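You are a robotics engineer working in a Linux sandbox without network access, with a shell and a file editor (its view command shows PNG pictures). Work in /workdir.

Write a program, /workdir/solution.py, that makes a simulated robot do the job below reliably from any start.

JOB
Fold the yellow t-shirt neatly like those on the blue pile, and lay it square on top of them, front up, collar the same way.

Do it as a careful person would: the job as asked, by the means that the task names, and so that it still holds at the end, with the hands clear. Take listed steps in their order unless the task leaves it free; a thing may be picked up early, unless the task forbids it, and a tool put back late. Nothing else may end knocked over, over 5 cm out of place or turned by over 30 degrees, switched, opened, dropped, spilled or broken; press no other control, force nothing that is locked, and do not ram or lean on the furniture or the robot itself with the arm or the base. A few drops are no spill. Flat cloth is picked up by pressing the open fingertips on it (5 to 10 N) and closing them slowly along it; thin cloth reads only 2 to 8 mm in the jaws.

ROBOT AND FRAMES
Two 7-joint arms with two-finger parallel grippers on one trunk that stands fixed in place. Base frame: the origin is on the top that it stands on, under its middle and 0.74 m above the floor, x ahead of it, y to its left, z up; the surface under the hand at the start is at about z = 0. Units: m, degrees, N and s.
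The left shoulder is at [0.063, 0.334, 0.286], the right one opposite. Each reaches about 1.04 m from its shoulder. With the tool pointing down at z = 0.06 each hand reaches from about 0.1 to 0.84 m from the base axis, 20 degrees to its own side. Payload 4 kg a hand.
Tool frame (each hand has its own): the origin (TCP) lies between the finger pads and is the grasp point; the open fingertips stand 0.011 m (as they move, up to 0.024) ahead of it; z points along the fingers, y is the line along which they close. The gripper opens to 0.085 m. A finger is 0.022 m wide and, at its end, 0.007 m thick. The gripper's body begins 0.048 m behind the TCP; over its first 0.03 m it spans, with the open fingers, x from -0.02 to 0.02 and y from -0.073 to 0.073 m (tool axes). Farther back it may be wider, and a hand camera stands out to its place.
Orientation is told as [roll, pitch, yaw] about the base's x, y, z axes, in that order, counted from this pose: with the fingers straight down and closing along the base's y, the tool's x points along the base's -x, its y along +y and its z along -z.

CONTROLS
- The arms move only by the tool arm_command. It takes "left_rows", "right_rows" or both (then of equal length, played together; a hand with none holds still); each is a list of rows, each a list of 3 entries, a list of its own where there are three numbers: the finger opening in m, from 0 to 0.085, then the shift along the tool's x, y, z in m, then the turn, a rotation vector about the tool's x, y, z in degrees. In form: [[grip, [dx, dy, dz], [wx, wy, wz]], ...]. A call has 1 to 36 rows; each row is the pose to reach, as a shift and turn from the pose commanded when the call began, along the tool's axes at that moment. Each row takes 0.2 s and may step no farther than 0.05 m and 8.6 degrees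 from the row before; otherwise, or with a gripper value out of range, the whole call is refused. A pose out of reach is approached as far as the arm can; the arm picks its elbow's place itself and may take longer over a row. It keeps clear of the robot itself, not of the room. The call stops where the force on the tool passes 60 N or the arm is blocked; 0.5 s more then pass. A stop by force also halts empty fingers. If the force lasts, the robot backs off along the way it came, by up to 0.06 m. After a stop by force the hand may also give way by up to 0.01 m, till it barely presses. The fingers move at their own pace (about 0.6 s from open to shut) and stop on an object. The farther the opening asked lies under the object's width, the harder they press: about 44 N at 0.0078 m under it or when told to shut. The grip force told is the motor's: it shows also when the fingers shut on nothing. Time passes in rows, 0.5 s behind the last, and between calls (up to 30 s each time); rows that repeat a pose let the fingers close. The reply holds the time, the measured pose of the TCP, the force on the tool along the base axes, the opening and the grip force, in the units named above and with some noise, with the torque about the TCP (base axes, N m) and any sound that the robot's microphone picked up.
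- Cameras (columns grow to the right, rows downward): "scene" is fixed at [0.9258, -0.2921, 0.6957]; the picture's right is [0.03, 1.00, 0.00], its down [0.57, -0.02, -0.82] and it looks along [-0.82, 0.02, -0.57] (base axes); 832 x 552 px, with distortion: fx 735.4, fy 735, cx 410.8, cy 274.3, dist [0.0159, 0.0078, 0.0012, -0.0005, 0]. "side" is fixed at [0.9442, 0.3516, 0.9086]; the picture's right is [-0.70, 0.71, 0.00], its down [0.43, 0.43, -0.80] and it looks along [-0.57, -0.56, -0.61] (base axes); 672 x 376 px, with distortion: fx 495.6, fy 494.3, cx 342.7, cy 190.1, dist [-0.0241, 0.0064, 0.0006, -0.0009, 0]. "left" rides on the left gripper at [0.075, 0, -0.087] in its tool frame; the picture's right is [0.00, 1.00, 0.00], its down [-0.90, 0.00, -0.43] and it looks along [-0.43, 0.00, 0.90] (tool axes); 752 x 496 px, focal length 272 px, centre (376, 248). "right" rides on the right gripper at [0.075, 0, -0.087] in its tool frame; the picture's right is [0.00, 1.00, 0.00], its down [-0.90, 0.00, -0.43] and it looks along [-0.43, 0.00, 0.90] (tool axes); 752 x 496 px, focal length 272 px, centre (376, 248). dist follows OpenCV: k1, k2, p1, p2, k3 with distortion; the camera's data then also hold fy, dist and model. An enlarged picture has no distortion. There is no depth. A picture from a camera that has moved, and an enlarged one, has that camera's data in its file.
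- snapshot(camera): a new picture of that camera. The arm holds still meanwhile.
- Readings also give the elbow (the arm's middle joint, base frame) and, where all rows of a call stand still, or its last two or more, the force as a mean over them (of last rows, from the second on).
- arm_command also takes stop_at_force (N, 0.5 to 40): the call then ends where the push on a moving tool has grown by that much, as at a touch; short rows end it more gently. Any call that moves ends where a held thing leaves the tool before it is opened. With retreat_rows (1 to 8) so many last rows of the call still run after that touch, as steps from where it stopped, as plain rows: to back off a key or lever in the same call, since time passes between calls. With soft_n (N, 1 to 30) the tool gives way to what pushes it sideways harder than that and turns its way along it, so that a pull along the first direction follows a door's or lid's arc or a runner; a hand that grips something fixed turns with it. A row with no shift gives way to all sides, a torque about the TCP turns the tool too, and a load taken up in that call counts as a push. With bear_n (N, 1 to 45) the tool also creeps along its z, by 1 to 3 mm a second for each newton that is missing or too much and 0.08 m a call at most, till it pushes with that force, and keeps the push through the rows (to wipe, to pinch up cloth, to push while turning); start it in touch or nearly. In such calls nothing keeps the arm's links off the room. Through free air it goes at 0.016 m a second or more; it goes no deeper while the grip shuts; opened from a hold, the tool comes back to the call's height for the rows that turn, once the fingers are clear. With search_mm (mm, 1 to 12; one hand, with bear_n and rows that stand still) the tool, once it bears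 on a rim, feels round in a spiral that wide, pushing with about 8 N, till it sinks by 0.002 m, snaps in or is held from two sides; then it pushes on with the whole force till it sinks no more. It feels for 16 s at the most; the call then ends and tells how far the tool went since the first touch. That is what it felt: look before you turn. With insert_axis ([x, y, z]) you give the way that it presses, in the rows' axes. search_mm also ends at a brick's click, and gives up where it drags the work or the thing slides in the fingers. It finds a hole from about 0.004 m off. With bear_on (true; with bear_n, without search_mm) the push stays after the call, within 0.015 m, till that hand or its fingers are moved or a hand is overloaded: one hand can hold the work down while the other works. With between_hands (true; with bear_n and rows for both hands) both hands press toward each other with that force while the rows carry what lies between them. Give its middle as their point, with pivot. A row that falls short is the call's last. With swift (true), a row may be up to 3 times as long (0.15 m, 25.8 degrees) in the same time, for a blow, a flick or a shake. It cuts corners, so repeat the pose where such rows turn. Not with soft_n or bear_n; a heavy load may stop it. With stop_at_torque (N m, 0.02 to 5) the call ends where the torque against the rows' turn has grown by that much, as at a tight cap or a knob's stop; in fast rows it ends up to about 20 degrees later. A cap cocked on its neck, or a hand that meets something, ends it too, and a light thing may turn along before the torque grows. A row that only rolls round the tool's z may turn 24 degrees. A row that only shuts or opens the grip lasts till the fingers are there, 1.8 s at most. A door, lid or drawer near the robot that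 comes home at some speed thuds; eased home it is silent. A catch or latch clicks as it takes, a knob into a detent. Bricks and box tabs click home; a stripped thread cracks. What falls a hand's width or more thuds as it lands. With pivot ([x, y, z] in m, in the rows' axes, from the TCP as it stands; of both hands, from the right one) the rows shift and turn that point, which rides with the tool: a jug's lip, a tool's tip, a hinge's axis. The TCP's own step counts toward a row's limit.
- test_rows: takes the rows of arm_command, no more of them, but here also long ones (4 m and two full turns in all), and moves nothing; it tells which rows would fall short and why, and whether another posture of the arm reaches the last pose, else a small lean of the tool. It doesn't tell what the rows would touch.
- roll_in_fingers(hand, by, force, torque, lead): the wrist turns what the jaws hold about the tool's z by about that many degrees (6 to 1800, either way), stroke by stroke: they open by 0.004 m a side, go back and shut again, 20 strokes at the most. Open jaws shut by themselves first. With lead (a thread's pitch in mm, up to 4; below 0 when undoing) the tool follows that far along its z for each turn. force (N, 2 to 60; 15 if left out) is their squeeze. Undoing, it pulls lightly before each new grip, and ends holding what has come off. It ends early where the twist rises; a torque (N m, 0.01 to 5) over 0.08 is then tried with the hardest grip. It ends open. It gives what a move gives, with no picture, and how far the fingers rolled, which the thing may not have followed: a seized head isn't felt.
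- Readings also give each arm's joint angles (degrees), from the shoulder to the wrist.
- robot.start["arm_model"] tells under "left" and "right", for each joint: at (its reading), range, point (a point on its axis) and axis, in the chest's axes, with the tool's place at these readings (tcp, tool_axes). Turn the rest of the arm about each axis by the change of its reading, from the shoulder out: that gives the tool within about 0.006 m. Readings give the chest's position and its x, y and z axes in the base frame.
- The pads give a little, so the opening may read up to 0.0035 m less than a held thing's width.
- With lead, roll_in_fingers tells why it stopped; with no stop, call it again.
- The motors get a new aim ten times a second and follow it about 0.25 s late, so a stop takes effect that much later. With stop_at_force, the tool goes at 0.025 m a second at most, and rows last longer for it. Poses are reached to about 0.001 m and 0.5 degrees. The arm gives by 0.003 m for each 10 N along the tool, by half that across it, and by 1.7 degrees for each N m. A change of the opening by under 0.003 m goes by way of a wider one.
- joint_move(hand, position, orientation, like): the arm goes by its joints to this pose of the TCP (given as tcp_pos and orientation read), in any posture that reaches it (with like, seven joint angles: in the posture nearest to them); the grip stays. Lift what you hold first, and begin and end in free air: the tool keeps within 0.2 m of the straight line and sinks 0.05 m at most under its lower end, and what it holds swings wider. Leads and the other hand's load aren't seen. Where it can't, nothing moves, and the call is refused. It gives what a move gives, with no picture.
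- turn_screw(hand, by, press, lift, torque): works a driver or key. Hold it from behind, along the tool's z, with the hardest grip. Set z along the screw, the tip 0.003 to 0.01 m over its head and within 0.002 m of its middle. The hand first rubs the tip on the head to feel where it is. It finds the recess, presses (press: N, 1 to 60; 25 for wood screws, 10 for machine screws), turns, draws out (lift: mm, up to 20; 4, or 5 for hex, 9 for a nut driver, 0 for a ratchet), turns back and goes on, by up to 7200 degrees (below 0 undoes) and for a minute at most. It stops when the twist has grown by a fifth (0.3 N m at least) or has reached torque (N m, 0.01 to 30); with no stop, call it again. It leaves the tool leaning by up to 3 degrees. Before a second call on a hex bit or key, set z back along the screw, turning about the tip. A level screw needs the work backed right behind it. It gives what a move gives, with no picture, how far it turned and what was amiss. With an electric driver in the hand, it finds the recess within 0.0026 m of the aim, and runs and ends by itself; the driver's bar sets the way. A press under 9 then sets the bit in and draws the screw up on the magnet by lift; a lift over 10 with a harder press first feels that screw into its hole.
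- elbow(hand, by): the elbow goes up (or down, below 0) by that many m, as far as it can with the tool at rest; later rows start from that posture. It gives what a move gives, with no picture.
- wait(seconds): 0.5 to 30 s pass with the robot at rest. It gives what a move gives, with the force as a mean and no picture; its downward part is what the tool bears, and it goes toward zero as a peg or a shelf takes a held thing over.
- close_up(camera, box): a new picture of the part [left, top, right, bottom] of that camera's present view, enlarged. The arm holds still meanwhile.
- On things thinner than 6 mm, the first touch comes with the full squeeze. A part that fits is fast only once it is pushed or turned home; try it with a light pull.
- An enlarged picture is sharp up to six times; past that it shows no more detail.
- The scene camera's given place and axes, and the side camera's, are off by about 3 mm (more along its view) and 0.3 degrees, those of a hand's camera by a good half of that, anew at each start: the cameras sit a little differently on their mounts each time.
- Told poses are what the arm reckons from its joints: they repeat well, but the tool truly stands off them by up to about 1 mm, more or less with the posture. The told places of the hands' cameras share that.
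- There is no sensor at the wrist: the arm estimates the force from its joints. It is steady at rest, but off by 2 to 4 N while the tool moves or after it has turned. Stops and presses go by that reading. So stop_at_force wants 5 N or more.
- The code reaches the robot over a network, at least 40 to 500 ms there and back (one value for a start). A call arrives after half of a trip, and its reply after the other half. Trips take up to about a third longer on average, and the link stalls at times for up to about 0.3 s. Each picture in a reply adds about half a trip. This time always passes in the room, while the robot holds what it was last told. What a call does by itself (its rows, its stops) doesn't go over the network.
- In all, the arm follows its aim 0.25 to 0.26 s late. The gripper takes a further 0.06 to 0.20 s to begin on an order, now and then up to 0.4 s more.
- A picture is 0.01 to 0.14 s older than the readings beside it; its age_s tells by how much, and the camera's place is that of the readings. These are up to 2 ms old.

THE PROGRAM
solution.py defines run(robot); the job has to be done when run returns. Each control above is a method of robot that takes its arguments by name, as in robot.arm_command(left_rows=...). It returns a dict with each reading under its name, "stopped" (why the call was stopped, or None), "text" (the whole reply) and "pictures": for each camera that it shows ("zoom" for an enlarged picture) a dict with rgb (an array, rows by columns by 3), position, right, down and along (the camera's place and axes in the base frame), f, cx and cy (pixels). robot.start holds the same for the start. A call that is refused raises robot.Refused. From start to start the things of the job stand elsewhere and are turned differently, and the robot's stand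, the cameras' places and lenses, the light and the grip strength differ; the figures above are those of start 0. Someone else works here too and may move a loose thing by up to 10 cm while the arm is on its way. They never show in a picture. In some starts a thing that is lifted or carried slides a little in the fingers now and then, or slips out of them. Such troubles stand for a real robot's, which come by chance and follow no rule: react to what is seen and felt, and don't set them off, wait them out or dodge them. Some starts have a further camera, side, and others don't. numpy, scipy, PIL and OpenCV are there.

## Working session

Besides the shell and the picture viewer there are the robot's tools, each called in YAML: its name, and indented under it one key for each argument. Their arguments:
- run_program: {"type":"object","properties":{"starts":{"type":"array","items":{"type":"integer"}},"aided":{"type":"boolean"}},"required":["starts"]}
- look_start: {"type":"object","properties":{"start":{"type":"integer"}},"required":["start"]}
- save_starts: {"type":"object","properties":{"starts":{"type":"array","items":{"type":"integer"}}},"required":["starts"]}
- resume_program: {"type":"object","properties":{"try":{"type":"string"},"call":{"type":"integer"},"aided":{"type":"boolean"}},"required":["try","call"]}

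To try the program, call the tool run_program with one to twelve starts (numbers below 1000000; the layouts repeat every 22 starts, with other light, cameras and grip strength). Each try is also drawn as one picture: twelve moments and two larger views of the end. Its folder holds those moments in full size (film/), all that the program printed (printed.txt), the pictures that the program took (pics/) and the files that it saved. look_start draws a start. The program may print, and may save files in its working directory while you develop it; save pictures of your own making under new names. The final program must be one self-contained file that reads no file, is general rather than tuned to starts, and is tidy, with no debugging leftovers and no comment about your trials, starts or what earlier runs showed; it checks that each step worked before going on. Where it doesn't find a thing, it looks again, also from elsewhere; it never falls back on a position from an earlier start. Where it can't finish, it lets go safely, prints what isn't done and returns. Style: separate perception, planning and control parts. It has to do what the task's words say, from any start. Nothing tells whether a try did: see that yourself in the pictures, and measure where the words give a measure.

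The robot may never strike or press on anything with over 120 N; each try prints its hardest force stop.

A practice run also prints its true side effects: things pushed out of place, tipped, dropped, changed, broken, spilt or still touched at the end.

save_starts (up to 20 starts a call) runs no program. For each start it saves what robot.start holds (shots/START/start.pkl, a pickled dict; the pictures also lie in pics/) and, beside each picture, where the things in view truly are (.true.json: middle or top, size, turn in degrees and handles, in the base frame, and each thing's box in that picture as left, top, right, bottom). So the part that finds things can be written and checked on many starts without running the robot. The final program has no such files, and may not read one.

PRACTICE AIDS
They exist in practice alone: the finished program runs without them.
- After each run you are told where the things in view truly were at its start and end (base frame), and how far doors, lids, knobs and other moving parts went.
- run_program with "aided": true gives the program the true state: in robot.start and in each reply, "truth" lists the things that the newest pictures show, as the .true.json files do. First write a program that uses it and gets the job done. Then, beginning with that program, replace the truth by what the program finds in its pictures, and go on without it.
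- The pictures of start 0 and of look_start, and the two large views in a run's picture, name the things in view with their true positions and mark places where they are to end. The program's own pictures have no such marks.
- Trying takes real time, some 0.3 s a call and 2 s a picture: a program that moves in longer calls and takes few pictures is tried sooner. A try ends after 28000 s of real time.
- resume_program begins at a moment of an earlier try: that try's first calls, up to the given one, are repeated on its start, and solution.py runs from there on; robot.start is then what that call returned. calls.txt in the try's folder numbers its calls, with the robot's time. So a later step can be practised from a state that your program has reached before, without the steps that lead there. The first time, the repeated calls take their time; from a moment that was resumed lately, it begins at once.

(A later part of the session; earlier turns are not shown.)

```bash
cd /workdir && ls && ls dev src && wc -l src/* && cp -r src dev/src_025 && cat src/a_head.py src/d_plan.py
```

```text
build.py
dev
log.txt
pics
runs
shots
solution.py
src
start0
dev:
base.py
brief.sh
bun.py
cuffs.py
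e1.py
e2.py
e3.py
e4.py
ed.py
exp.py
far.py
fin.py
flare.py
geo.py
m.png
m2.png
mock.py
mont.py
one.py
ov.py
pinch.py
regrip.py
src_008
src_011
src_012
src_013
src_014
src_019
src_024
st.py
strip.py
sum.py
t.py
t2.py
tr.py
x.py

src:
a_head.py
b_see.py
c_kin.py
d_plan.py
e_arms.py
f_job.py
   75 src/a_head.py
  417 src/b_see.py
  126 src/c_kin.py
  240 src/d_plan.py
  125 src/e_arms.py
  337 src/f_job.py
 1320 total
"""Fold the yellow t-shirt like those on the blue pile and lay it on top of them."""
from contextlib import suppress
from dataclasses import dataclass, replace
import time, pickle, traceback  # dev

import cv2
import numpy as np
from numpy.linalg import norm
from scipy import ndimage
from scipy.spatial.transform import Rotation

LEFT, RIGHT = HANDS = ("left", "right")

# The cut of the shirt in m, across from its middle line and up from its hem.
HALF_BODY = 0.16
ARMPIT_UP = 0.245
SLEEVE_TIP = (0.245, 0.335)
COLLAR_POINT = (0.047, 0.427)
CUFF = 0.096
LENGTH = 0.41
T0 = time.time(); np.set_printoptions(precision=3, suppress=True, legacy='1.25')  # dev
STAGE = [""]  # dev
RESUME = None  # dev
GIVE_UP = 200  # dev
FAULT = None  # dev
def log(*a):  # dev
    with open("log.txt", "a") as f: print(*[np.round(x, 4) if isinstance(x, (np.ndarray, float)) else x for x in a], file=f)  # dev


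# ---------------------------------------------------------------------------
# Geometry
# ---------------------------------------------------------------------------

def unit(angle):
    return np.array([np.cos(np.radians(angle)), np.sin(np.radians(angle))])


def heading(vector):
    return np.degrees(np.arctan2(vector[1], vector[0]))


def normal(vector):
    """The vector turned a quarter to the left."""
    return np.array([-vector[1], vector[0]])


def direction(vector):
    return vector / max(norm(vector), 1e-9)


def at(xy, z):
    return np.array([xy[0], xy[1], z], float)


def nearest_turn(angle, to, period=360.0):
    return to + (angle - to + period / 2) % period - period / 2


def angle_between(a, b):
    return np.degrees(np.arccos(np.clip((np.trace(a.T @ b) - 1) / 2, -1, 1)))


def fit_line(points):
    """A point on the line through the points, its direction along them, and their scatter."""
    fit = cv2.fitLine(np.float32(points * 1000), cv2.DIST_HUBER, 0, 0.01, 0.001).ravel().astype(float)
    way, point = fit[:2], fit[2:] / 1000
    if way @ (points[-1] - points[0]) < 0:
        way = -way
    return point, way, np.sqrt(np.mean(((points - point) @ normal(way)) ** 2))


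def crossing(point_a, way_a, point_b, way_b):
    return point_a + way_a * ((point_b - point_a) @ normal(way_b)) / (way_a @ normal(way_b))




# ---------------------------------------------------------------------------
# Planning: looks, pinches and the ways of the hands
# ---------------------------------------------------------------------------

INSET = 0.014
CORNER_INSET = 0.02
FINGER_WIDTH = 0.022
SLEEVE_HOLD = (0.223, 0.325)
HEM_HOLD = (HALF_BODY - INSET, CORNER_INSET)
FOLD_LOOP = 0.033
SPRING_BACK = 0.014  # The side folds open by this much while the shirt is carried.


def view_pose(chain, target, height):
    """A pose from which the hand's camera sees the table round the target."""
    sideways = target[1] - chain.shoulder[1]
    x = max(target[0] + 0.015, chain.shoulder[0] + np.sqrt(max(0.28 ** 2 - sideways ** 2, 0.15 ** 2)))
    return Pose([x, target[1], height], 180, OPEN, (np.degrees(np.arctan2(target[0] + 0.015 - x, height + 0.09)), 0))


@dataclass
class Pinch:
    """A grip on the cloth just inside an edge: out is the heading off the cloth, level the height of its support."""
    point: np.ndarray
    out: float
    yaw: float
    lean: np.ndarray = UPRIGHT
    level: float = 0.0
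    opening: float = AJAR

    def pose(self, height, grip):
        """The pose with the lowest edge of the shut fingertips this far over the support."""
        slant = np.radians(norm(self.lean))
        point = self.point + 0.006 * np.sin(2 * slant) * direction(np.array(self.lean))
        tips = at(point, self.level + height + FINGER_WIDTH / 2 * np.sin(slant))
        return Pose(tips, self.yaw, grip, self.lean).with_fingertips_at(tips)

    def approach(self):
        """Down onto the cloth, a light press, then shut."""
        return [self.pose(height, grip) for height, grip in (
            (0.01, self.opening), (0.004, self.opening), (-0.0025, self.opening), *[(0.0, SHUT)] * 5)]


def plan_pinch(chain, point, out, yaw_near, leeway=30, level=0.0):
    """The most upright pinch across the edge that the arm reaches with both fingertips down, or None."""
    options = []
    for turn in range(-leeway, leeway + 1, 5):
        yaw = nearest_turn(heading(out) + 90, yaw_near, 180) + turn
        pinch = Pinch(point, heading(out) + turn, yaw, UPRIGHT, level)
        for _ in range(3):
            pose = chain.leaned(pinch.pose(0.0, SHUT), level_jaws=True)
            if pose is None:
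                break
            pinch.lean = pose.lean
        if pose and 15 < yaw - chain.bearing(pose) < 345 and -55 < pinch.lean @ unit(yaw) < 25:
            options.append((abs(turn) + 2 * norm(pinch.lean), turn, pinch))
    return min(options)[2] if options else None


def cuff_point(cuff):
    return cuff.tip + CORNER_INSET * cuff.along - INSET * cuff.out


def first_hold(chain, cloth, edge, pile):
    """A pinch on a shirt that lies anyhow: on a cuff, with the camera towards its tip, or else on an outermost end."""
    def pinch_at(point, out, yaw):
        on_pile = pile.beyond(point[None]).max() < 0.015
        if 0.14 < point[0] < edge - 0.005 and norm(point - chain.shoulder[:2]) > 0.16:
            return plan_pinch(chain, point, out, yaw, 90, level=pile.height if on_pile else 0.0)
        return None

    holds = [(cuff_point(cuff), cuff.out, heading(cuff.along) + 180) for cuff in find_cuffs(cloth) if cuff.score > -1.0]
    log("cuffs", find_cuffs(cloth)[:2])  # dev
    # A shirt that has been drawn out has the end that hung lowest to the left.
    offsets, favoured = cloth.outline - cloth.centre, unit(90 if cloth.centre[1] < pile.centre[1] - 0.15 else -135)
    for offset in offsets[np.argsort(-norm(offsets, axis=1) - 0.5 * offsets @ favoured)[::5]]:
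        holds.append((cloth.centre + offset - CORNER_INSET * direction(offset), direction(offset), 180))
    return next(filter(None, (pinch_at(*hold) for hold in holds)), None)


def side_hold(chains, side, cuff, edge):
    """Pinches on the sleeve and the hem corner of the shirt's far side."""
    overhang = cuff_point(cuff)[0] - (edge - 0.008)
    on_table = cuff_point(cuff) + np.clip(overhang / max(-cuff.along[0], 0.1), 0, CUFF / 2) * cuff.along
    return {LEFT: plan_pinch(chains[LEFT], on_table, cuff.out, 90),
            RIGHT: plan_pinch(chains[RIGHT], side.point(*HEM_HOLD), side.out, 90)}


def fold_legs(pinches, hinge, out, height, start=0):
    """The way on which the hands turn a flap over the line through the hinge; out points to the flap."""
    legs = []
    for angle in (angle for angle in (25, 55, 90, 125, 155, 180) if angle >= start):
        leg, share = {}, angle / 180
        for hand, pinch in pinches.items():
            length = (pinch.point - hinge) @ out
            swing = 2 * nearest_turn(heading(out) - pinch.out, 0)
            lean = np.array(pinch.lean) * (1 - share * max(0, 1 - 20 / max(norm(pinch.lean), 1)))
            tips = at(pinch.point - length * (1 - np.cos(np.radians(angle))) * out,
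                      height * min(2 * share, 1) + 0.75 * length * np.sin(np.radians(angle)))
            leg[hand] = Pose(tips, pinch.yaw + share * swing, SHUT, lean).with_fingertips_at(tips)
        legs.append(leg)
    return legs


class Workplace:
    """The free part of the table to the right of the pile, and the ways of the hands over it."""

    def __init__(self, edge, pile, right_shoulder):
        self.edge = edge
        self.end = min(pile.corners()[:, 1].min() - 0.028, 0.1)
        self.middle = np.array([edge - 0.17, self.end - 0.28])
        self.near_fold_x = min(edge - 0.22, 0.23)
        self.half_fold_y = min(self.end - 0.02, 0.0)
        # The first fold runs far enough in for the far sleeve to lie on the table, but clear of the right arm's foot.
        self.width, self.foot = pile.width - SPRING_BACK, right_shoulder[0] + 0.05
        hinge = max(edge - 0.335, self.foot)
        collar = min(self.end - 0.025, -0.055)
        self.far_side = Side(np.array([hinge + pile.width / 2 + HALF_BODY, collar - LENGTH - 0.015]), unit(90), unit(0))

    def draw_out(self):
        """The right hand lifts the shirt by one point and trails it down along the table."""
        return [{RIGHT: Pose([self.middle[0], self.end - back, z], 142)}
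                for back, z in ((0.03, 0.56), (0.03, 0.56), (0.05, 0.5), (0.2, 0.29), (0.38, 0.13), (0.5, 0.06))]

    def spread_by_sleeves(self, span):
        """Both hands hang the shirt in front of the table and draw it in over the edge."""
        return [{LEFT: Pose([self.edge + x, self.middle[1] + span / 2, z], 180, SHUT, (0, -lean)),
                 RIGHT: Pose([self.edge + x, self.middle[1] - span / 2, z], 180)}
                for x, z, lean in ((-0.12, 0.2, 0), (0.02, 0.43, 10), (0.05, 0.3, 10), (-0.15, 0.26, 20), (-0.27, 0.2, 28))]

    def gather(self):
        """The hands lift a sleeve and the hem corner under it."""
        return {LEFT: Pose([self.edge - 0.2, self.end - 0.04, 0.36], 150, SHUT, (0, -20)),
                RIGHT: Pose([self.edge - 0.02, self.end - 0.26, 0.3], 135)}

    def lay_face_down(self):
        """Hanging from one side, at first with its collar low, the shirt is drawn in over the table's edge."""
        span, ahead = 0.29, 0.089
        goal = self.far_side.point(HALF_BODY - 0.25, SLEEVE_HOLD[1])
        legs = []
        for x, z, hem_rise in ((self.edge + 0.02, 0.44, 0.03), (self.edge + 0.05, 0.18, 0.14),
                               (self.edge + 0.02, 0.18, 0), (self.edge - 0.12, 0.16, 0), (goal[0], 0.186, 0)):
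            sleeve = np.array([x, goal[1] + 0.14 * (x - goal[0]), z])
            hem = sleeve + [ahead, -np.sqrt(span ** 2 - ahead ** 2 - hem_rise ** 2), hem_rise]
            legs.append({LEFT: Pose(sleeve, 98, SHUT, (-12 if x < 0.25 else 0, 0)), RIGHT: Pose(hem, 98)})
        return legs

    def near_fold(self, side):
        """The hands lay the side that they hold over the back; side is the other one."""
        held = {hand: Pinch(side.point(-across, up), heading(-side.out) + slant, heading(side.up) + slant, lean)
                for hand, (across, up), slant, lean in ((LEFT, SLEEVE_HOLD, 30, (-5, -10)), (RIGHT, HEM_HOLD, 0, UPRIGHT))}
        legs = fold_legs(held, side.point(-self.width / 2 - 0.009, 0), -side.out, 0.012, start=55)
        for leg in legs:
            tips = leg[LEFT].fingertips
            inwards = np.interp(tips[0] - self.foot, (-0.07, 0.03), (-35, -5))
            leg[LEFT] = replace(leg[LEFT], lean=(inwards, -10)).with_fingertips_at(tips)
            leg[RIGHT].position[0] = max(leg[RIGHT].position[0], self.foot + 0.025)
        legs[0][RIGHT] = legs[1][RIGHT].shifted([0, 0, 0.01])
        return legs

    def far_fold(self, side, pinches, near_half):
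        """The hands pull the shirt clear of the robot by its far side and lay that side over the back."""
        x = max(self.near_fold_x + near_half + HALF_BODY, side.corner[0], side.point(HALF_BODY, 0.3)[0])
        goal = Side(np.array([x, side.point(0, 0)[1]]), unit(90), unit(0))
        turn = heading(goal.up) - heading(side.up)
        pulled = {hand: replace(pinch, point=goal.point(*side.coordinates(pinch.point)), out=pinch.out + turn,
                                yaw=pinch.yaw + turn) for hand, pinch in pinches.items()}
        hinge = goal.point(self.width / 2 + 0.017 + 0.7 * (self.width / 2 - near_half), 0)
        return [{hand: pinch.pose(0.012, SHUT) for hand, pinch in pulled.items()},
                *fold_legs(pulled, hinge, goal.out, 0.016)]

    def set_down(self, pose):
        """The left hand, holding the shirt alone from this pose, brings it onto the table and lowers it."""
        z = max(pose.position[2], 0.2)
        return [{LEFT: replace(pose, position=at(point, height))} for point, height in (
            (pose.position, z), (self.middle + (-0.1, 0.2), z), (self.middle + (-0.1, 0.24), 0.06))]


class EndHold:
    """Both hands side by side over the box's upper end, pinching all its layers. They lean apart to make room."""

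    def __init__(self, box, cloth, span, inset, opening):
        self.box, self.pinches = box, {}
        for hand, outwards in ((LEFT, normal(box.up)), (RIGHT, -normal(box.up))):
            end = cloth.rim(box.point(box.length / 2 - 0.04, 0) + span / 2 * outwards, box.up)
            lean = -np.interp(span, (0.06, 0.13), (24, 9)) * outwards - 10 * box.up
            self.pinches[hand] = Pinch(end - inset * box.up, heading(box.up), nearest_turn(heading(box.up) + 90, 180),
                                       lean, box.height, opening)
        self.middle = np.mean([pinch.point for pinch in self.pinches.values()], axis=0)

    def leg(self, middle, z, turn=0.0, flip=0.0):
        """The hands with the end taut between them here, turned about the vertical and flipped end over end."""
        spin = Rotation.from_euler("z", turn, degrees=True)
        roll = Rotation.from_rotvec(-flip * at(normal(self.box.up), 0), degrees=True)
        poses = {}
        for hand, pinch in self.pinches.items():
            tips = at(middle, z) + 1.06 * (spin * roll).apply(at(pinch.point - self.middle, 0))
            apart = spin.apply(at(pinch.lean - (pinch.lean @ self.box.up) * self.box.up, 0))[:2]
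            # Both wrists keep away from the robot's shoulders, and the left one out from under the right arm.
            clear = (np.interp(middle[0], (0.1, 0.28), (-32, 0)), np.interp(tips[1], (-0.33, -0.1), (-30, 0)) * (hand == LEFT))
            poses[hand] = Pose(tips, pinch.yaw + turn, SHUT, apart + clear).with_fingertips_at(tips)
        return poses


def shoulder_hold(strip, cloth):
    """A hold near the corners, wide open so that it takes in the sloping shoulders of the side flaps."""
    return EndHold(strip, cloth, max(strip.width - 0.04, 0.13), 0.018, 0.05)


def fold_hold(box, cloth):
    """A hold on the fold of a folded shirt, above the weight of its sleeves, which would else swing its sides open."""
    return EndHold(replace(box, up=-box.up, height=box.height + 0.0015), cloth, VARIANT[0], 0.008, AJAR)


def half_fold_legs(hold, length, fold_y):
    """The shoulders are lifted, the hem is drawn after them, and they are laid back over it to give this length."""
    up, flap = hold.box.up, length - 0.043
    fold = hold.middle - (flap + FOLD_LOOP) * up
    fold = fold + max(fold_y - fold[1], 0) * up
    arc = ((0.55, 0.18, 60), (0, 0.175, 90), (-0.4, 0.155, 115), (-0.7, 0.115, 145), (-0.92, 0.065, 170), (-1, 0.03, 180))
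    return [hold.leg(hold.middle + 0.01 * up, 0.07, flip=30),
            *(hold.leg(fold + share * flap * up, z, flip=flip) for share, z, flip in arc)]


def approach_legs(hold, pile):
    """The folded shirt is lifted by its fold and turned, to hang behind the pile's collar end."""
    turn = nearest_turn(heading(-pile.up) - heading(hold.box.up), 0)
    way = pile.point(pile.length / 2 + 0.015, 0) - hold.middle
    return [hold.leg(hold.middle - 0.02 * hold.box.up, hold.box.height + 0.14),
            *(hold.leg(hold.middle + share * way, pile.height + hold.box.length + 0.005, spin * turn)
              for share, spin in ((0, 0.2), (0.5, 0.8), (1, 1)))]


def laying_legs(hold, pile):
    """From there it is drawn onto the pile."""
    turn = nearest_turn(heading(-pile.up) - heading(hold.box.up), 0)
    return [hold.leg(pile.point(pile.length / 2 + 0.015, 0), pile.height + hold.box.length - 0.033, turn),
            hold.leg(pile.point(0.021 - pile.length / 2, 0), pile.height + 0.012, turn)]
```

```bash
cd /workdir && cat src/f_job.py
```

```text
# ---------------------------------------------------------------------------
# Control: the job
# ---------------------------------------------------------------------------

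class Missed(Setback):
    """A step failed before it disturbed the shirt, so it can simply be tried again."""


class Job:
    def __init__(self, robot):
        self.arms = Arms(robot)
        self.chains = self.arms.chains
        self.start_pictures = [robot.start["pictures"][hand] for hand in HANDS if hand in robot.start["pictures"]]
        self.edge = self.pile = self.place = self.expected = None
        self.turns = self.layings = 0
        self.face_down = False
        self.last_aim = np.zeros(2)

    # Looking

    def make_way(self, hand, target):
        """The leg that takes the other hand out of this one's way to the target; it is empty if the other holds on."""
        other = RIGHT if hand == LEFT else LEFT
        y = max(target[1] + 0.35, 0.1) if other == LEFT else min(target[1] - 0.35, -0.3)
        return {} if self.arms.poses[other].grip == SHUT else {other: Pose([0.36, y, 0.33], 180, OPEN)}

    def view(self, hand, target, height):
        """A picture of the table round the target."""
        self.arms.move({**self.make_way(hand, target), hand: view_pose(self.chains[hand], target, height)})
        return self.arms.picture(hand)

    def cloth_in(self, picture, level=CLOTH_LEVEL):
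        cloth = Cloth(TopView(picture, level), self.edge)
        if not cloth.found:
            raise Setback("the shirt is not where it should be")
        return cloth

    def look(self, hand, target, height, level=CLOTH_LEVEL):
        """The shirt near the target; a second look is taken if the first one does not show all of it."""
        cloth = self.cloth_in(self.view(hand, target, height), level)
        if not cloth.whole and norm(cloth.centre - target) > 0.03:
            cloth = self.cloth_in(self.view(hand, cloth.centre, max(height, 0.42)), level)
        return cloth

    def survey(self):
        """Finds the table's edge and measures the pile."""
        self.arms.swing(LEFT, Pose([0.36, 0.2, 0.38], 180, OPEN, (-5, 0)))
        self.arms.swing(RIGHT, Pose([0.36, -0.3, 0.42], 180, OPEN, (-3, 0)))
        edges, pile = [], None
        for picture in self.look_round():
            edges += filter(None, [find_table_edge(picture)])
            pile = find_pile(picture, 0.04) or pile
            if pile and len(edges) > 2:
                break
        if not (pile and edges):
            raise Missed("the pile or the table's edge is not to be seen")
        pair = [self.view(LEFT, pile.centre + (0, y), 0.3) for y in (-0.08, 0.08)]
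        pile = find_pile(pair[0], pile.height) or pile
        height = surface_level(pair, pile.centre) + FACE_DROP
        self.edge, self.pile = np.median(edges), find_pile(pair[1], height) or replace(pile, height=height)
        log("edge", edges, "pile", self.pile)  # dev
        self.place = Workplace(self.edge, self.pile, self.chains[RIGHT].shoulder)
        return self.take_sleeve

    def look_round(self):
        yield from self.start_pictures
        yield from map(self.arms.picture, HANDS)
        for hand, target in ((LEFT, (0.3, 0.0)), (LEFT, (0.3, 0.45)), (LEFT, (0.5, 0.2)), (RIGHT, (0.4, -0.6))):
            yield self.view(hand, target, 0.42)

    def locate_pile(self):
        for shift in ((0, 0), (0, 0.12), (0.08, -0.1), (-0.08, 0)):
            pile = find_pile(self.view(LEFT, self.pile.centre + shift, 0.38), self.pile.height)
            if pile and pile.length * pile.width > 0.85 * self.pile.length * self.pile.width:
                self.pile = pile
                log("pile", pile)  # dev
                return True
        return False

    def find_shirt(self):
        for hand, target in ((RIGHT, self.place.middle), (RIGHT, (0.3, -0.65)), (LEFT, self.pile.centre)):
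            cloth = Cloth(TopView(self.view(hand, target, 0.42)), self.edge)
            if cloth.found:
                return self.look(RIGHT if cloth.centre[1] < 0.05 else LEFT, cloth.centre, 0.28 if cloth.area < 0.05 else 0.42)
        raise Missed("the shirt is not to be seen")

    # Gripping

    def pinch(self, cloth, pinches):
        """Takes hold of the cloth, after a last look whether it still lies as it did, and tries the hold."""
        if not all(pinches.values()):
            raise Setback("the place to grip is out of reach")
        log("pinch", pinches)  # dev
        above = {hand: pinch.pose(0.1, pinch.opening) for hand, pinch in pinches.items()}
        apart = {hand: pose.shifted([0, 0.07 if hand == LEFT else -0.07, 0.05]) for hand, pose in above.items()}
        hand, pinch = list(pinches.items())[-1]
        self.arms.move(*([apart, above] if len(pinches) == 2 else [{**self.make_way(hand, pinch.point), **above}]))
        confirmed, self.last_aim = norm(pinch.point - self.last_aim) < 0.015, pinch.point
        if not (confirmed or cloth.unmoved_at(pinch.point, TopView(self.arms.picture(hand), cloth.view.level))):
            raise Missed("the shirt seems to have moved")
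        try:
            self.arms.move(*(dict(zip(pinches, poses)) for poses in zip(*(pinch.approach() for pinch in pinches.values()))))
            self.carry({hand: pinch.pose(0.015, SHUT) for hand, pinch in pinches.items()})
        except Setback as setback:
            self.release(pinches)
            raise Missed(f"the pinch failed: {setback}") from setback

    def carry(self, *legs, **options):
        self.arms.move(*legs, **options)
        if any(self.arms.poses[hand].grip == SHUT and not self.arms.holds(hand) for hand in HANDS):
            raise Setback("the shirt slipped out of the fingers")

    def release(self, hands, away=(0, 0)):
        opened = {hand: replace(self.arms.poses[hand], grip=AJAR) for hand in hands}
        self.arms.move(opened, *({hand: pose.shifted(at(away, z)) for hand, pose in opened.items()} for z in (0.02, 0.11)))

    def smooth_out(self, away):
        """Both hands let go of an edge and brush the ridge that the pinch has raised flat, off the cloth."""
        opened = {hand: replace(self.arms.poses[hand], grip=0.02) for hand in HANDS}
        self.arms.move(*({hand: pose.shifted(at(reach * away, z)) for hand, pose in opened.items()}
                         for reach, z in (*[(0, 0)] * 4, (0.01, 0.005), (0.022, 0.018), (0.03, 0.06))), step=0.008)
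        self.arms.move(self.shifted_hands([0, 0, 0.06]))

    def shifted_hands(self, shift):
        return {hand: self.arms.poses[hand].shifted(shift) for hand in HANDS}

    def between_hands(self):
        return np.mean([self.arms.poses[hand].fingertips[:2] for hand in HANDS], axis=0)

    def draw_out(self):
        self.arms.raise_elbows()
        held = self.arms.poses[RIGHT]
        aside = Pose([0.36, max(self.place.end, held.position[1]) + 0.28, 0.33], 180, OPEN)
        self.carry({RIGHT: held.shifted([0, 0, max(0.2 - held.position[2], 0)]), LEFT: aside}, *self.place.draw_out())

    def let_go(self):
        """Lays down whatever is held and takes both hands up and clear."""
        with suppress(Setback):
            if self.arms.holds(RIGHT):
                self.release([LEFT])
                self.draw_out()
            elif self.arms.holds(LEFT):
                self.arms.move(*self.place.set_down(self.arms.poses[LEFT]))
        shut = [hand for hand in HANDS if self.arms.poses[hand].grip == SHUT]
        if shut:
            with suppress(Setback):
                self.release(shut)
        for hand, y in ((LEFT, 0.3), (RIGHT, -0.3)):
            with suppress(Setback):
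                self.arms.swing(hand, Pose([0.38, y, 0.36], 180))

    # The steps; each returns the one that is to follow.

    def take_sleeve(self):
        """Draws the shirt out along the table by one sleeve."""
        cloth = self.find_shirt()
        pinch = first_hold(self.chains[RIGHT], cloth, self.edge, self.pile)
        self.pinch(cloth, {RIGHT: pinch})
        if pinch.point[1] < self.place.end - 0.15 and self.locate_pile():
            self.place = Workplace(self.edge, self.pile, self.chains[RIGHT].shoulder)
        self.draw_out()
        return self.spread

    def spread(self):
        """Takes the other sleeve too and lays the body out flat."""
        cloth = self.cloth_in(self.view(LEFT, self.place.middle + (0, 0.15), 0.25))
        held = self.arms.poses[RIGHT].position[:2]
        cuff = find_far_cuff(cloth, held)
        log("far cuff", cuff)  # dev
        if norm(cuff.tip - held) < 0.28:
            raise Setback("the shirt has not come apart")
        self.pinch(cloth, {LEFT: plan_pinch(self.chains[LEFT], cuff_point(cuff), cuff.out, 170)})
        self.carry(*self.place.spread_by_sleeves(min(norm(cuff_point(cuff) - held) - 0.01, 0.42)))
        self.release([RIGHT])
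        return self.take_hem

    def take_hem(self):
        """Takes the hem corner under the held sleeve."""
        cloth = self.cloth_in(self.view(RIGHT, self.place.middle + (0.08, 0), 0.28))
        hem = find_hem(cloth, unit(0))
        log("hem", hem)  # dev
        if not hem or norm(hem[1].corner - self.arms.poses[LEFT].position[:2]) < 0.13:
            raise Setback("the hem does not lie straight")
        self.pinch(cloth, {RIGHT: plan_pinch(self.chains[RIGHT], hem[1].point(*HEM_HOLD), hem[1].out, 180)})
        self.carry(self.place.gather())
        self.turns = 0
        return self.turn_over

    def turn_over(self):
        """Lays the shirt on its other face, draws it in until the far sleeve is on the table and folds the near side."""
        goal = self.place.far_side
        self.turns += 1
        self.arms.raise_elbows()
        self.carry(*self.place.lay_face_down())
        for pulls_left in (3, 2, 1, 0):
            hem_part, collar_part = (self.cloth_in(self.arms.picture(hand)) for hand in (RIGHT, LEFT))
            side = self.far_side(hem_part, collar_part)[0]
            overhang = (side.point(HALF_BODY, 0.3) - goal.corner) @ goal.out
            log("drag", overhang)  # dev
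            if overhang < 0.008 or not pulls_left:
                break
            self.carry(self.shifted_hands(min(overhang, 0.06) * np.array([-0.5, 0, 0.9])))
        self.face_down = not (hem_part.front_shows or collar_part.front_shows)
        self.carry(*self.place.near_fold(side), step=0.035)
        self.release(HANDS, 0.015 * side.out)
        return self.take_far_side

    def far_side(self, hem_part, collar_part):
        """The far side of the spread shirt, and the length that it loses in creases."""
        side = find_side(hem_part, self.place.far_side.up)
        log("side", side, "want", self.place.far_side.corner)  # dev
        if not side:
            raise Setback("the shirt does not lie flat")
        log("   true", true_to_collar(collar_part, side), len(hem_part.motif), len(collar_part.motif))  # dev
        return true_to_collar(collar_part, side)

    def take_far_side(self):
        """Folds the far side in if the first fold is right; if not, lifts the shirt by that side to lay it anew."""
        cloth = self.look(RIGHT, self.place.far_side.point(0.07, LENGTH / 2), 0.42)
        side, creased = self.far_side(cloth, cloth)
        cuff = find_sleeve(cloth, side)
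        if not cuff:
            raise Setback("the far sleeve does not lie spread out")
        middles = [side.point(0, up) for up in np.linspace(0.04, 0.34, 7)]
        near_half = np.array([norm(cloth.rim(middle, -side.out) - middle) for middle in middles])
        log("cuff", cuff, cuff and side.coordinates(cuff.tip), "half widths", near_half)  # dev
        right = self.face_down and creased < 0.015 and np.abs(near_half - self.place.width / 2).max() < 0.02
        if FAULT == "flip" and self.turns == 1: right = False  # dev
        if not right and self.turns > 5:
            raise Setback("the first fold does not come out straight")
        pinches = side_hold(self.chains, side, cuff, self.edge)
        self.pinch(cloth, pinches)
        if not right:
            self.carry(self.shifted_hands([0, 0, 0.25]))
            return self.turn_over
        self.carry(*self.place.far_fold(side, pinches, near_half.mean()), step=0.035)
        self.expected = self.between_hands() + (-0.03, 0.03)
        self.release(HANDS, (-0.015, 0))
        return self.fold_in_half

    def fold_in_half(self):
        """Lays the chest over the hem, which brings the front up."""
        cloth = self.look(RIGHT, self.expected, 0.33, 0.008)
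        strip = fitted_box(cloth, unit(90))
        log("strip", strip, strip.beyond(cloth.outline))  # dev
        if (abs(strip.width - self.place.width) > 0.022 or abs(strip.length - LENGTH) > 0.025
                or strip.beyond(cloth.outline)[2:].max() > 0.02):
            raise Setback("the sides are not folded to the pile's width")
        hold = shoulder_hold(strip, cloth)
        self.pinch(cloth, hold.pinches)
        self.carry(*half_fold_legs(hold, self.pile.length, self.place.half_fold_y), step=0.04)
        self.expected = self.between_hands() + 0.07 * strip.up
        self.smooth_out(-strip.up)
        self.layings = 0
        return self.pick_up

    def pick_up(self):
        """Takes the folded shirt from the table to the pile."""
        if not self.locate_pile():
            raise Missed("the pile is not to be seen")
        cloth = self.look(RIGHT, self.expected, 0.28, 0.012)
        box = fitted_box(cloth, unit(-90))
        log("bundle", box, box.beyond(cloth.outline))  # dev
        fault = folding_fault(cloth, box, self.pile, slack=0.012)
        if fault:
            raise Setback(fault)
        return self.lay_on_pile(cloth, box)

    def lay_on_pile(self, cloth, box):
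        hold = fold_hold(box, cloth)
        self.pinch(cloth, hold.pinches)
        self.carry(*approach_legs(hold, self.pile), step=0.04)
        self.pile = track_pile(self.arms.picture(RIGHT), self.pile)
        self.carry(approach_legs(hold, self.pile)[-1], *laying_legs(hold, self.pile), step=0.03)
        self.release(HANDS)
        self.layings += 1
        return self.check

    def check(self):
        """Measures the shirt on the pile, and lays it again if it is not square on it."""
        picture = self.view(LEFT, self.pile.centre - (0.06, 0), 0.36)
        cloth = self.cloth_in(picture, self.pile.height + 0.012)
        self.pile = track_pile(picture, self.pile)
        box = replace(fitted_box(cloth, self.pile.up), height=self.pile.height)
        log("result", self.pile.beyond(cloth.outline), box, box.beyond(cloth.outline), cloth.front_shows)  # dev
        fault = folding_fault(cloth, box, self.pile)
        off = np.abs(self.pile.beyond(cloth.outline)).max()
        if FAULT == "relay" and self.layings == 1: off = 1  # dev
        if self.layings < 3 and (fault or off > 0.02) and not folding_fault(cloth, box, self.pile, slack=0.012):
            return self.lay_on_pile(cloth, box)
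        if fault or off > SIZE_TOLERANCE:
            raise Setback(fault or "it does not lie square on the pile")
        return None

    def work(self):
        """Takes the steps in turn. A miss is tried again at once; after a worse setback the folding begins anew."""
        step, misses, restarts = self.survey, 0, 0
        if RESUME: step = getattr(self, RESUME["step"])  # dev
        while step:
            log("=====", step.__name__); STAGE[0] = step.__name__  # dev
            if self.pile: log("STATE", repr(dict(step=step.__name__, clock=self.arms.readings["clock"], edge=float(self.edge), pile=[np.array(v).tolist() for v in vars(self.pile).values()], expected=np.array(self.expected).tolist(), poses={h: [np.array(v).tolist() for v in vars(p).values()] for h, p in self.arms.poses.items()})))  # dev
            if self.arms.readings["clock"] > GIVE_UP and step.__name__ in ("take_sleeve", "turn_over"): return print("GAVE UP")  # dev
            try:
                step, misses = step(), 0
            except Setback as setback:
                print(f"Setback in {step.__name__}: {setback}.")
                log(f"Setback in {step.__name__}: {setback}.")  # dev
                misses += 1
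                if isinstance(setback, Missed) and misses < 3:
                    continue
                self.let_go()
                if not self.place or restarts == 8:
                    print(f"Not done: the shirt does not lie neatly folded on the pile; {setback}.")
                    return
                step, misses, restarts = self.take_sleeve, 0, restarts + 1
        print("Done: the shirt lies folded on the pile.")


def run(robot):
    if RESUME: robot.start.update(RESUME["start"]); robot.start.setdefault("pictures", {})  # dev
    job = Job(robot)
    global VARIANT, FAULT  # dev
    FAULT = None  # dev
    k = int(np.random.default_rng().integers(8))  # dev
    VARIANT = ((0.08, 0.07)[k % 2],)  # dev
    if RESUME:  # dev
        job.edge, job.expected = RESUME["edge"], np.array(RESUME["expected"])  # dev
        job.pile = Box(*(np.array(v) if isinstance(v, list) else v for v in RESUME["pile"]))  # dev
        job.place = Workplace(job.edge, job.pile, job.chains[RIGHT].shoulder)  # dev
        job.arms.poses = {h: Pose(*p) for h, p in RESUME["poses"].items()}  # dev
        VARIANT = RESUME.get("variant") or VARIANT  # dev
    log("variant", str((VARIANT, FAULT)).replace(" ", ""))  # dev
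    try: return job.work()  # dev
    except Exception: log(traceback.format_exc()); print("CRASH"); return  # dev
    job.work()
```

```bash
cd /workdir && cat src/c_kin.py src/e_arms.py
```

```text
# ---------------------------------------------------------------------------
# Planning: poses and reach
# ---------------------------------------------------------------------------

SHUT, AJAR, OPEN = 0.0, 0.04, 0.085
FINGERTIP = 0.024
FINGERS_DOWN = np.diag([-1.0, 1.0, -1.0])
UPRIGHT = (0.0, 0.0)


def tilt(lean):
    return Rotation.from_rotvec([lean[1], -lean[0], 0.0], degrees=True).as_matrix()


@dataclass
class Pose:
    """A pose of a tool. Its camera looks towards the yaw and its jaws close across that.

    The lean is a vector in degrees: the way that the fingers point off the vertical.
    """
    position: np.ndarray
    yaw: float
    grip: float = SHUT
    lean: np.ndarray = UPRIGHT

    def __post_init__(self):
        self.position, self.lean = np.array(self.position, float), np.array(self.lean, float)

    @property
    def axes(self):
        return tilt(self.lean) @ Rotation.from_euler("z", self.yaw, degrees=True).as_matrix() @ FINGERS_DOWN

    @property
    def fingertips(self):
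        return self.position + FINGERTIP * self.axes[:, 2]

    def with_fingertips_at(self, point):
        return self.shifted(point - self.fingertips)

    def shifted(self, shift):
        return replace(self, position=self.position + shift)

    def towards(self, other, share):
        return Pose(*(a + share * (b - a) for a, b in zip(vars(self).values(), vars(other).values())))


def hand_clearance(poses):
    """The gap between the two hands, each taken as balls round its fingers, body, camera and wrist."""
    balls = np.array([[0, 0, 0, 0.02], [0, -0.045, -0.07, 0.022], [0, 0.045, -0.07, 0.022], [0.075, 0, -0.095, 0.025],
                      [0.055, 0, -0.2, 0.03], *([0, 0, z, 0.042] for z in np.arange(-0.1, -0.33, -0.03))])
    left, right = (pose.position + balls[:, :3] @ pose.axes.T for pose in poses)
    return (norm(left[:, None] - right, axis=2) - balls[:, 3:] - balls[:, 3]).min()


class Chain:
    """The kinematics of one arm."""

    def __init__(self, model, chest):
        self.rest = np.array(model["at"], float)
        self.ranges = np.array(model["range"], float)
        self.points = np.array(model["point"]) + chest
        self.axes = np.array([direction(np.array(axis, float)) for axis in model["axis"]])
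        self.tcp = np.array(model["tcp"]) + chest
        self.tool = Rotation.from_matrix(np.array(model["tool_axes"]).T).as_matrix()
        self.shoulder = np.r_[self.points[0, :2], self.points[1, 2]]
        self.upper_arm = norm(self.points[3] - self.points[1])
        self.forearm = norm(self.points[5] - self.points[3])
        self.hand = norm(self.tcp - self.points[5])

    def forward(self, joints):
        """The tool's position and axes, and each joint's place and axis."""
        turns = Rotation.from_rotvec(self.axes * np.radians(joints - self.rest)[:, None]).as_matrix()
        rotation, shift = np.eye(3), np.zeros(3)
        points, axes = [], []
        for turn, point, axis in zip(turns, self.points, self.axes):
            points.append(rotation @ point + shift)
            axes.append(rotation @ axis)
            shift = shift + rotation @ (point - turn @ point)
            rotation = rotation @ turn
        return rotation @ self.tcp + shift, rotation @ self.tool, np.array(points), np.array(axes)

    def bearing(self, pose):
        """The heading from the shoulder to the wrist."""
        return heading(pose.position - self.hand * pose.axes[:, 2] - self.shoulder)

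    def posture(self, pose):
        """Joint angles for the pose with the elbow up."""
        goal = pose.axes
        seeds = [np.array([self.bearing(pose) * self.axes[0, 2], 25, 0, 95, 0, 60, roll]) for roll in range(-150, 151, 60)]
        joints = min(seeds, key=lambda seed: angle_between(self.forward(seed)[1], goal))
        for _ in range(40):
            position, tool, points, axes = self.forward(joints)
            error = np.r_[pose.position - position, 0.3 * Rotation.from_matrix(goal @ tool.T).as_rotvec()]
            if norm(error) < 3e-4:
                break
            jacobian = np.vstack([np.cross(axes, position - points).T, 0.3 * axes.T])
            jacobian[:, 2] = 0
            step = np.degrees(jacobian.T @ np.linalg.solve(jacobian @ jacobian.T + 1e-4 * np.eye(6), error))
            joints = np.clip(joints + step * 20 / max(np.abs(step).max(), 20), *self.ranges.T)
        self.residual = norm(error)  # dev
        return joints

    def at_ease(self, position, leans):
        """Which of these leans leave the elbow and the wrist well inside their ranges."""
        size = np.radians(norm(leans, axis=1))
        fingers = np.c_[np.radians(leans) * np.sinc(size / np.pi)[:, None], -np.cos(size)]
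        wrist = position - self.hand * fingers - self.shoulder
        reach, radius = norm(wrist, axis=1), norm(wrist[:, :2], axis=1)
        cosine = (reach ** 2 + self.forearm ** 2 - self.upper_arm ** 2) / (2 * reach * self.forearm)
        slope = np.arctan2(wrist[:, 2], radius) - np.arccos(np.clip(cosine, -1, 1))
        forearm = np.c_[wrist[:, :2] * (np.cos(slope) / radius)[:, None], np.sin(slope)]
        return ((reach > 0.258) & (reach < self.upper_arm + self.forearm - 0.02)
                & (radius > np.interp(position[2], (0.15, 0.28), (0.2, 0.0)))
                & ((forearm * fingers).sum(1) > np.cos(np.radians(108))))

    def leaned(self, pose, level_jaws=False):
        """The pose leaning just as much more as the arm needs to reach it, or None."""
        offset = (pose.position - self.shoulder)[:2]
        way = direction(offset) * (1 if norm(offset) > 0.4 or pose.position[2] > 0.45 else -1)
        if level_jaws:
            way = unit(pose.yaw) * np.sign(unit(pose.yaw) @ way)
        leans = pose.lean + np.arange(0, 60, 0.5)[:, None] * way
        reached = self.at_ease(pose.position, leans)
        return replace(pose, lean=leans[np.argmax(reached)]) if reached.any() else None


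# ---------------------------------------------------------------------------
# Control: the arms
# ---------------------------------------------------------------------------

class Setback(Exception):
    """A step did not work out."""


class Arms:
    """Moves the tools through poses and keeps track of where they are."""

    ROW_SHIFT, ROW_TURN, ROWS_PER_CALL = 0.048, 8.4, 36

    def __init__(self, robot):
        self.robot = robot
        self.readings = robot.start
        chest = np.array(robot.start["chest position"])
        self.chains = {hand: Chain(robot.start["arm_model"][hand], chest) for hand in HANDS}
        self.poses = {hand: self.measured(hand, min(self.gap(hand), OPEN)) for hand in HANDS}

    def gap(self, hand):
        return self.readings[f"{hand}_finger_gap"]

    def holds(self, hand):
        return self.poses[hand].grip == SHUT and self.gap(hand) > 0.0002

    def measured(self, hand, grip):
        axes = Rotation.from_euler("xyz", self.readings[f"{hand}_orientation"], degrees=True).as_matrix() @ FINGERS_DOWN
        lean = unit(heading(axes[:, 2])) * np.degrees(np.arctan2(norm(axes[:2, 2]), -axes[2, 2]))
        pose = Pose(self.readings[f"{hand}_tcp_pos"], heading(-(tilt(lean).T @ axes)[:, 0]), grip, lean)
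        chain, joints = self.chains[hand], self.readings[f"{hand}_joint angles"]
        return replace(pose, yaw=nearest_turn(pose.yaw, chain.bearing(pose) + 180 + joints[6] * chain.axes[0, 2]))

    def reachable(self, hand, pose):
        return self.chains[hand].leaned(pose) or pose

    def picture(self, hand):
        reply = self.robot.snapshot(camera=hand)
        log("PIC", STAGE[0], hand)  # dev
        for t in reply.get("truth", []):  # dev
            if "yellow" in t["name"]: log("    truth", {k: v for k, v in t.items() if k not in ("name", "box")})  # dev
        return {**reply["pictures"][hand], "shut": hand in HANDS and self.poses[hand].grip == SHUT}

    def path(self, start, goal, step):
        """For each hand the poses, one a row, that lead from its start to its goal."""
        count = max(1, *(int(np.ceil(max(norm(goal[hand].position - start[hand].position) / step,
                                         abs(goal[hand].yaw - start[hand].yaw) / self.ROW_TURN))) for hand in start))
        while count < 150:
            path = {hand: [self.reachable(hand, start[hand].towards(goal[hand], row / count))
                           for row in range(1, count)] + [goal[hand]] for hand in start}
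            if all(angle_between(a.axes, b.axes) <= self.ROW_TURN
                   for hand in start for a, b in zip([start[hand]] + path[hand], path[hand])):
                return path
            count += 1 + count // 8
        raise Setback("the arms cannot follow the way")

    def move(self, *legs, step=ROW_SHIFT):
        """Passes through the legs, each a pose for one hand or both."""
        start = {hand: self.poses[hand] for hand in HANDS if any(hand in leg for leg in legs)}
        paths = {hand: [] for hand in start}
        for leg in legs:
            goal = {hand: self.reachable(hand, leg[hand]) if hand in leg else start[hand] for hand in start}
            for hand, poses in self.path(start, goal, step).items():
                paths[hand] += poses
            start = goal
        count = max(map(len, paths.values()))
        gaps = [hand_clearance(pair) for pair in zip(*(paths.get(hand, [self.poses[hand]] * count) for hand in HANDS))]
        if min(gaps) < 0.04: log("    clearance", min(gaps))  # dev
        if min(gaps) < min(0.004, hand_clearance(self.poses.values()) - 0.002):
            raise Setback("the hands would meet")
        for first in range(0, count, self.ROWS_PER_CALL):
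            self.play({hand: poses[first:first + self.ROWS_PER_CALL] for hand, poses in paths.items()})

    def rows(self, hand, poses):
        origin, back = self.poses[hand].position, self.poses[hand].axes.T
        return [[float(np.clip(pose.grip, SHUT, OPEN)), (back @ (pose.position - origin)).tolist(),
                 Rotation.from_matrix(back @ pose.axes).as_rotvec(degrees=True).tolist()] for pose in poses]

    def play(self, paths):
        try:
            self.readings = self.robot.arm_command(**{f"{hand}_rows": self.rows(hand, paths[hand]) for hand in paths})
        except self.robot.Refused as refusal:
            raise Setback(f"a move was refused ({refusal})") from refusal
        goals = {hand: poses[-1] for hand, poses in paths.items()}
        self.poses.update(goals); self.report("rows %d" % max(map(len, paths.values())))  # dev
        reached = {hand: self.measured(hand, goal.grip) for hand, goal in goals.items()}
        short = any(norm(reached[hand].position - goal.position) > 0.02 for hand, goal in goals.items())
        if self.readings["stopped"] or short or "out of reach" in self.readings["text"]:
            self.poses.update(reached)
            raise Setback(f"a move ended early ({self.readings['stopped'] or 'out of reach'})")
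        self.poses.update(goals)

    def raise_elbows(self):
        """The elbows sag sideways over many moves; this brings them up again."""
        for hand in HANDS:
            if abs(self.readings[f"{hand}_joint angles"][2]) > 35:
                with suppress(self.robot.Refused):
                    self.readings = self.robot.elbow(hand=hand, by=0.15)
                    self.report("elbow " + hand)  # dev

    def swing(self, hand, pose):
        """Brings an empty hand to the pose by way of its joints, with the elbow up."""
        pose = replace(self.reachable(hand, pose), grip=self.poses[hand].grip)
        orientation = Rotation.from_matrix(pose.axes @ FINGERS_DOWN).as_euler("xyz", degrees=True)
        try:
            self.readings = self.robot.joint_move(hand=hand, position=pose.position.tolist(),
                                                  orientation=orientation.tolist(),
                                                  like=self.chains[hand].posture(pose).tolist())
        except self.robot.Refused:
            log("swing refused", traceback.format_exc()[-300:])  # dev
            self.move({hand: pose})
        else:
            self.poses[hand] = self.measured(hand, pose.grip) if self.readings["stopped"] else pose
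            self.report("swing")  # dev

    def report(self, tag):  # dev
        r = self.readings  # dev
        who = "/".join(f.name for f in traceback.extract_stack()[:-1] if f.filename == __file__ and f.name not in ("run", "play", "move"))  # dev
        log(f"[{who} {tag}] t={r['clock']:.1f} wall={time.time() - T0:.0f}" + (f" STOP={r['stopped']}" if r["stopped"] else ""))  # dev
        for h in HANDS:  # dev
            log("   ", h[0], np.array(r[h + "_tcp_pos"]), "yaw %.0f" % self.poses[h].yaw, np.round(self.poses[h].lean), "F", r[h + "_ft_force"], "gap", r[h + "_finger_gap"], r[h + "_grasp_force"], "q", np.round(r[h + "_joint angles"]).astype(int), "err %.4f" % norm(self.poses[h].position - r[h + "_tcp_pos"]))  # dev
        extra = [l for l in r["text"].split("\n") if l and not l.startswith(("left_", "right_", "chest", "clock")) and "joints allow" not in l]  # dev
        if extra: log("    NOTE", extra)  # dev
```

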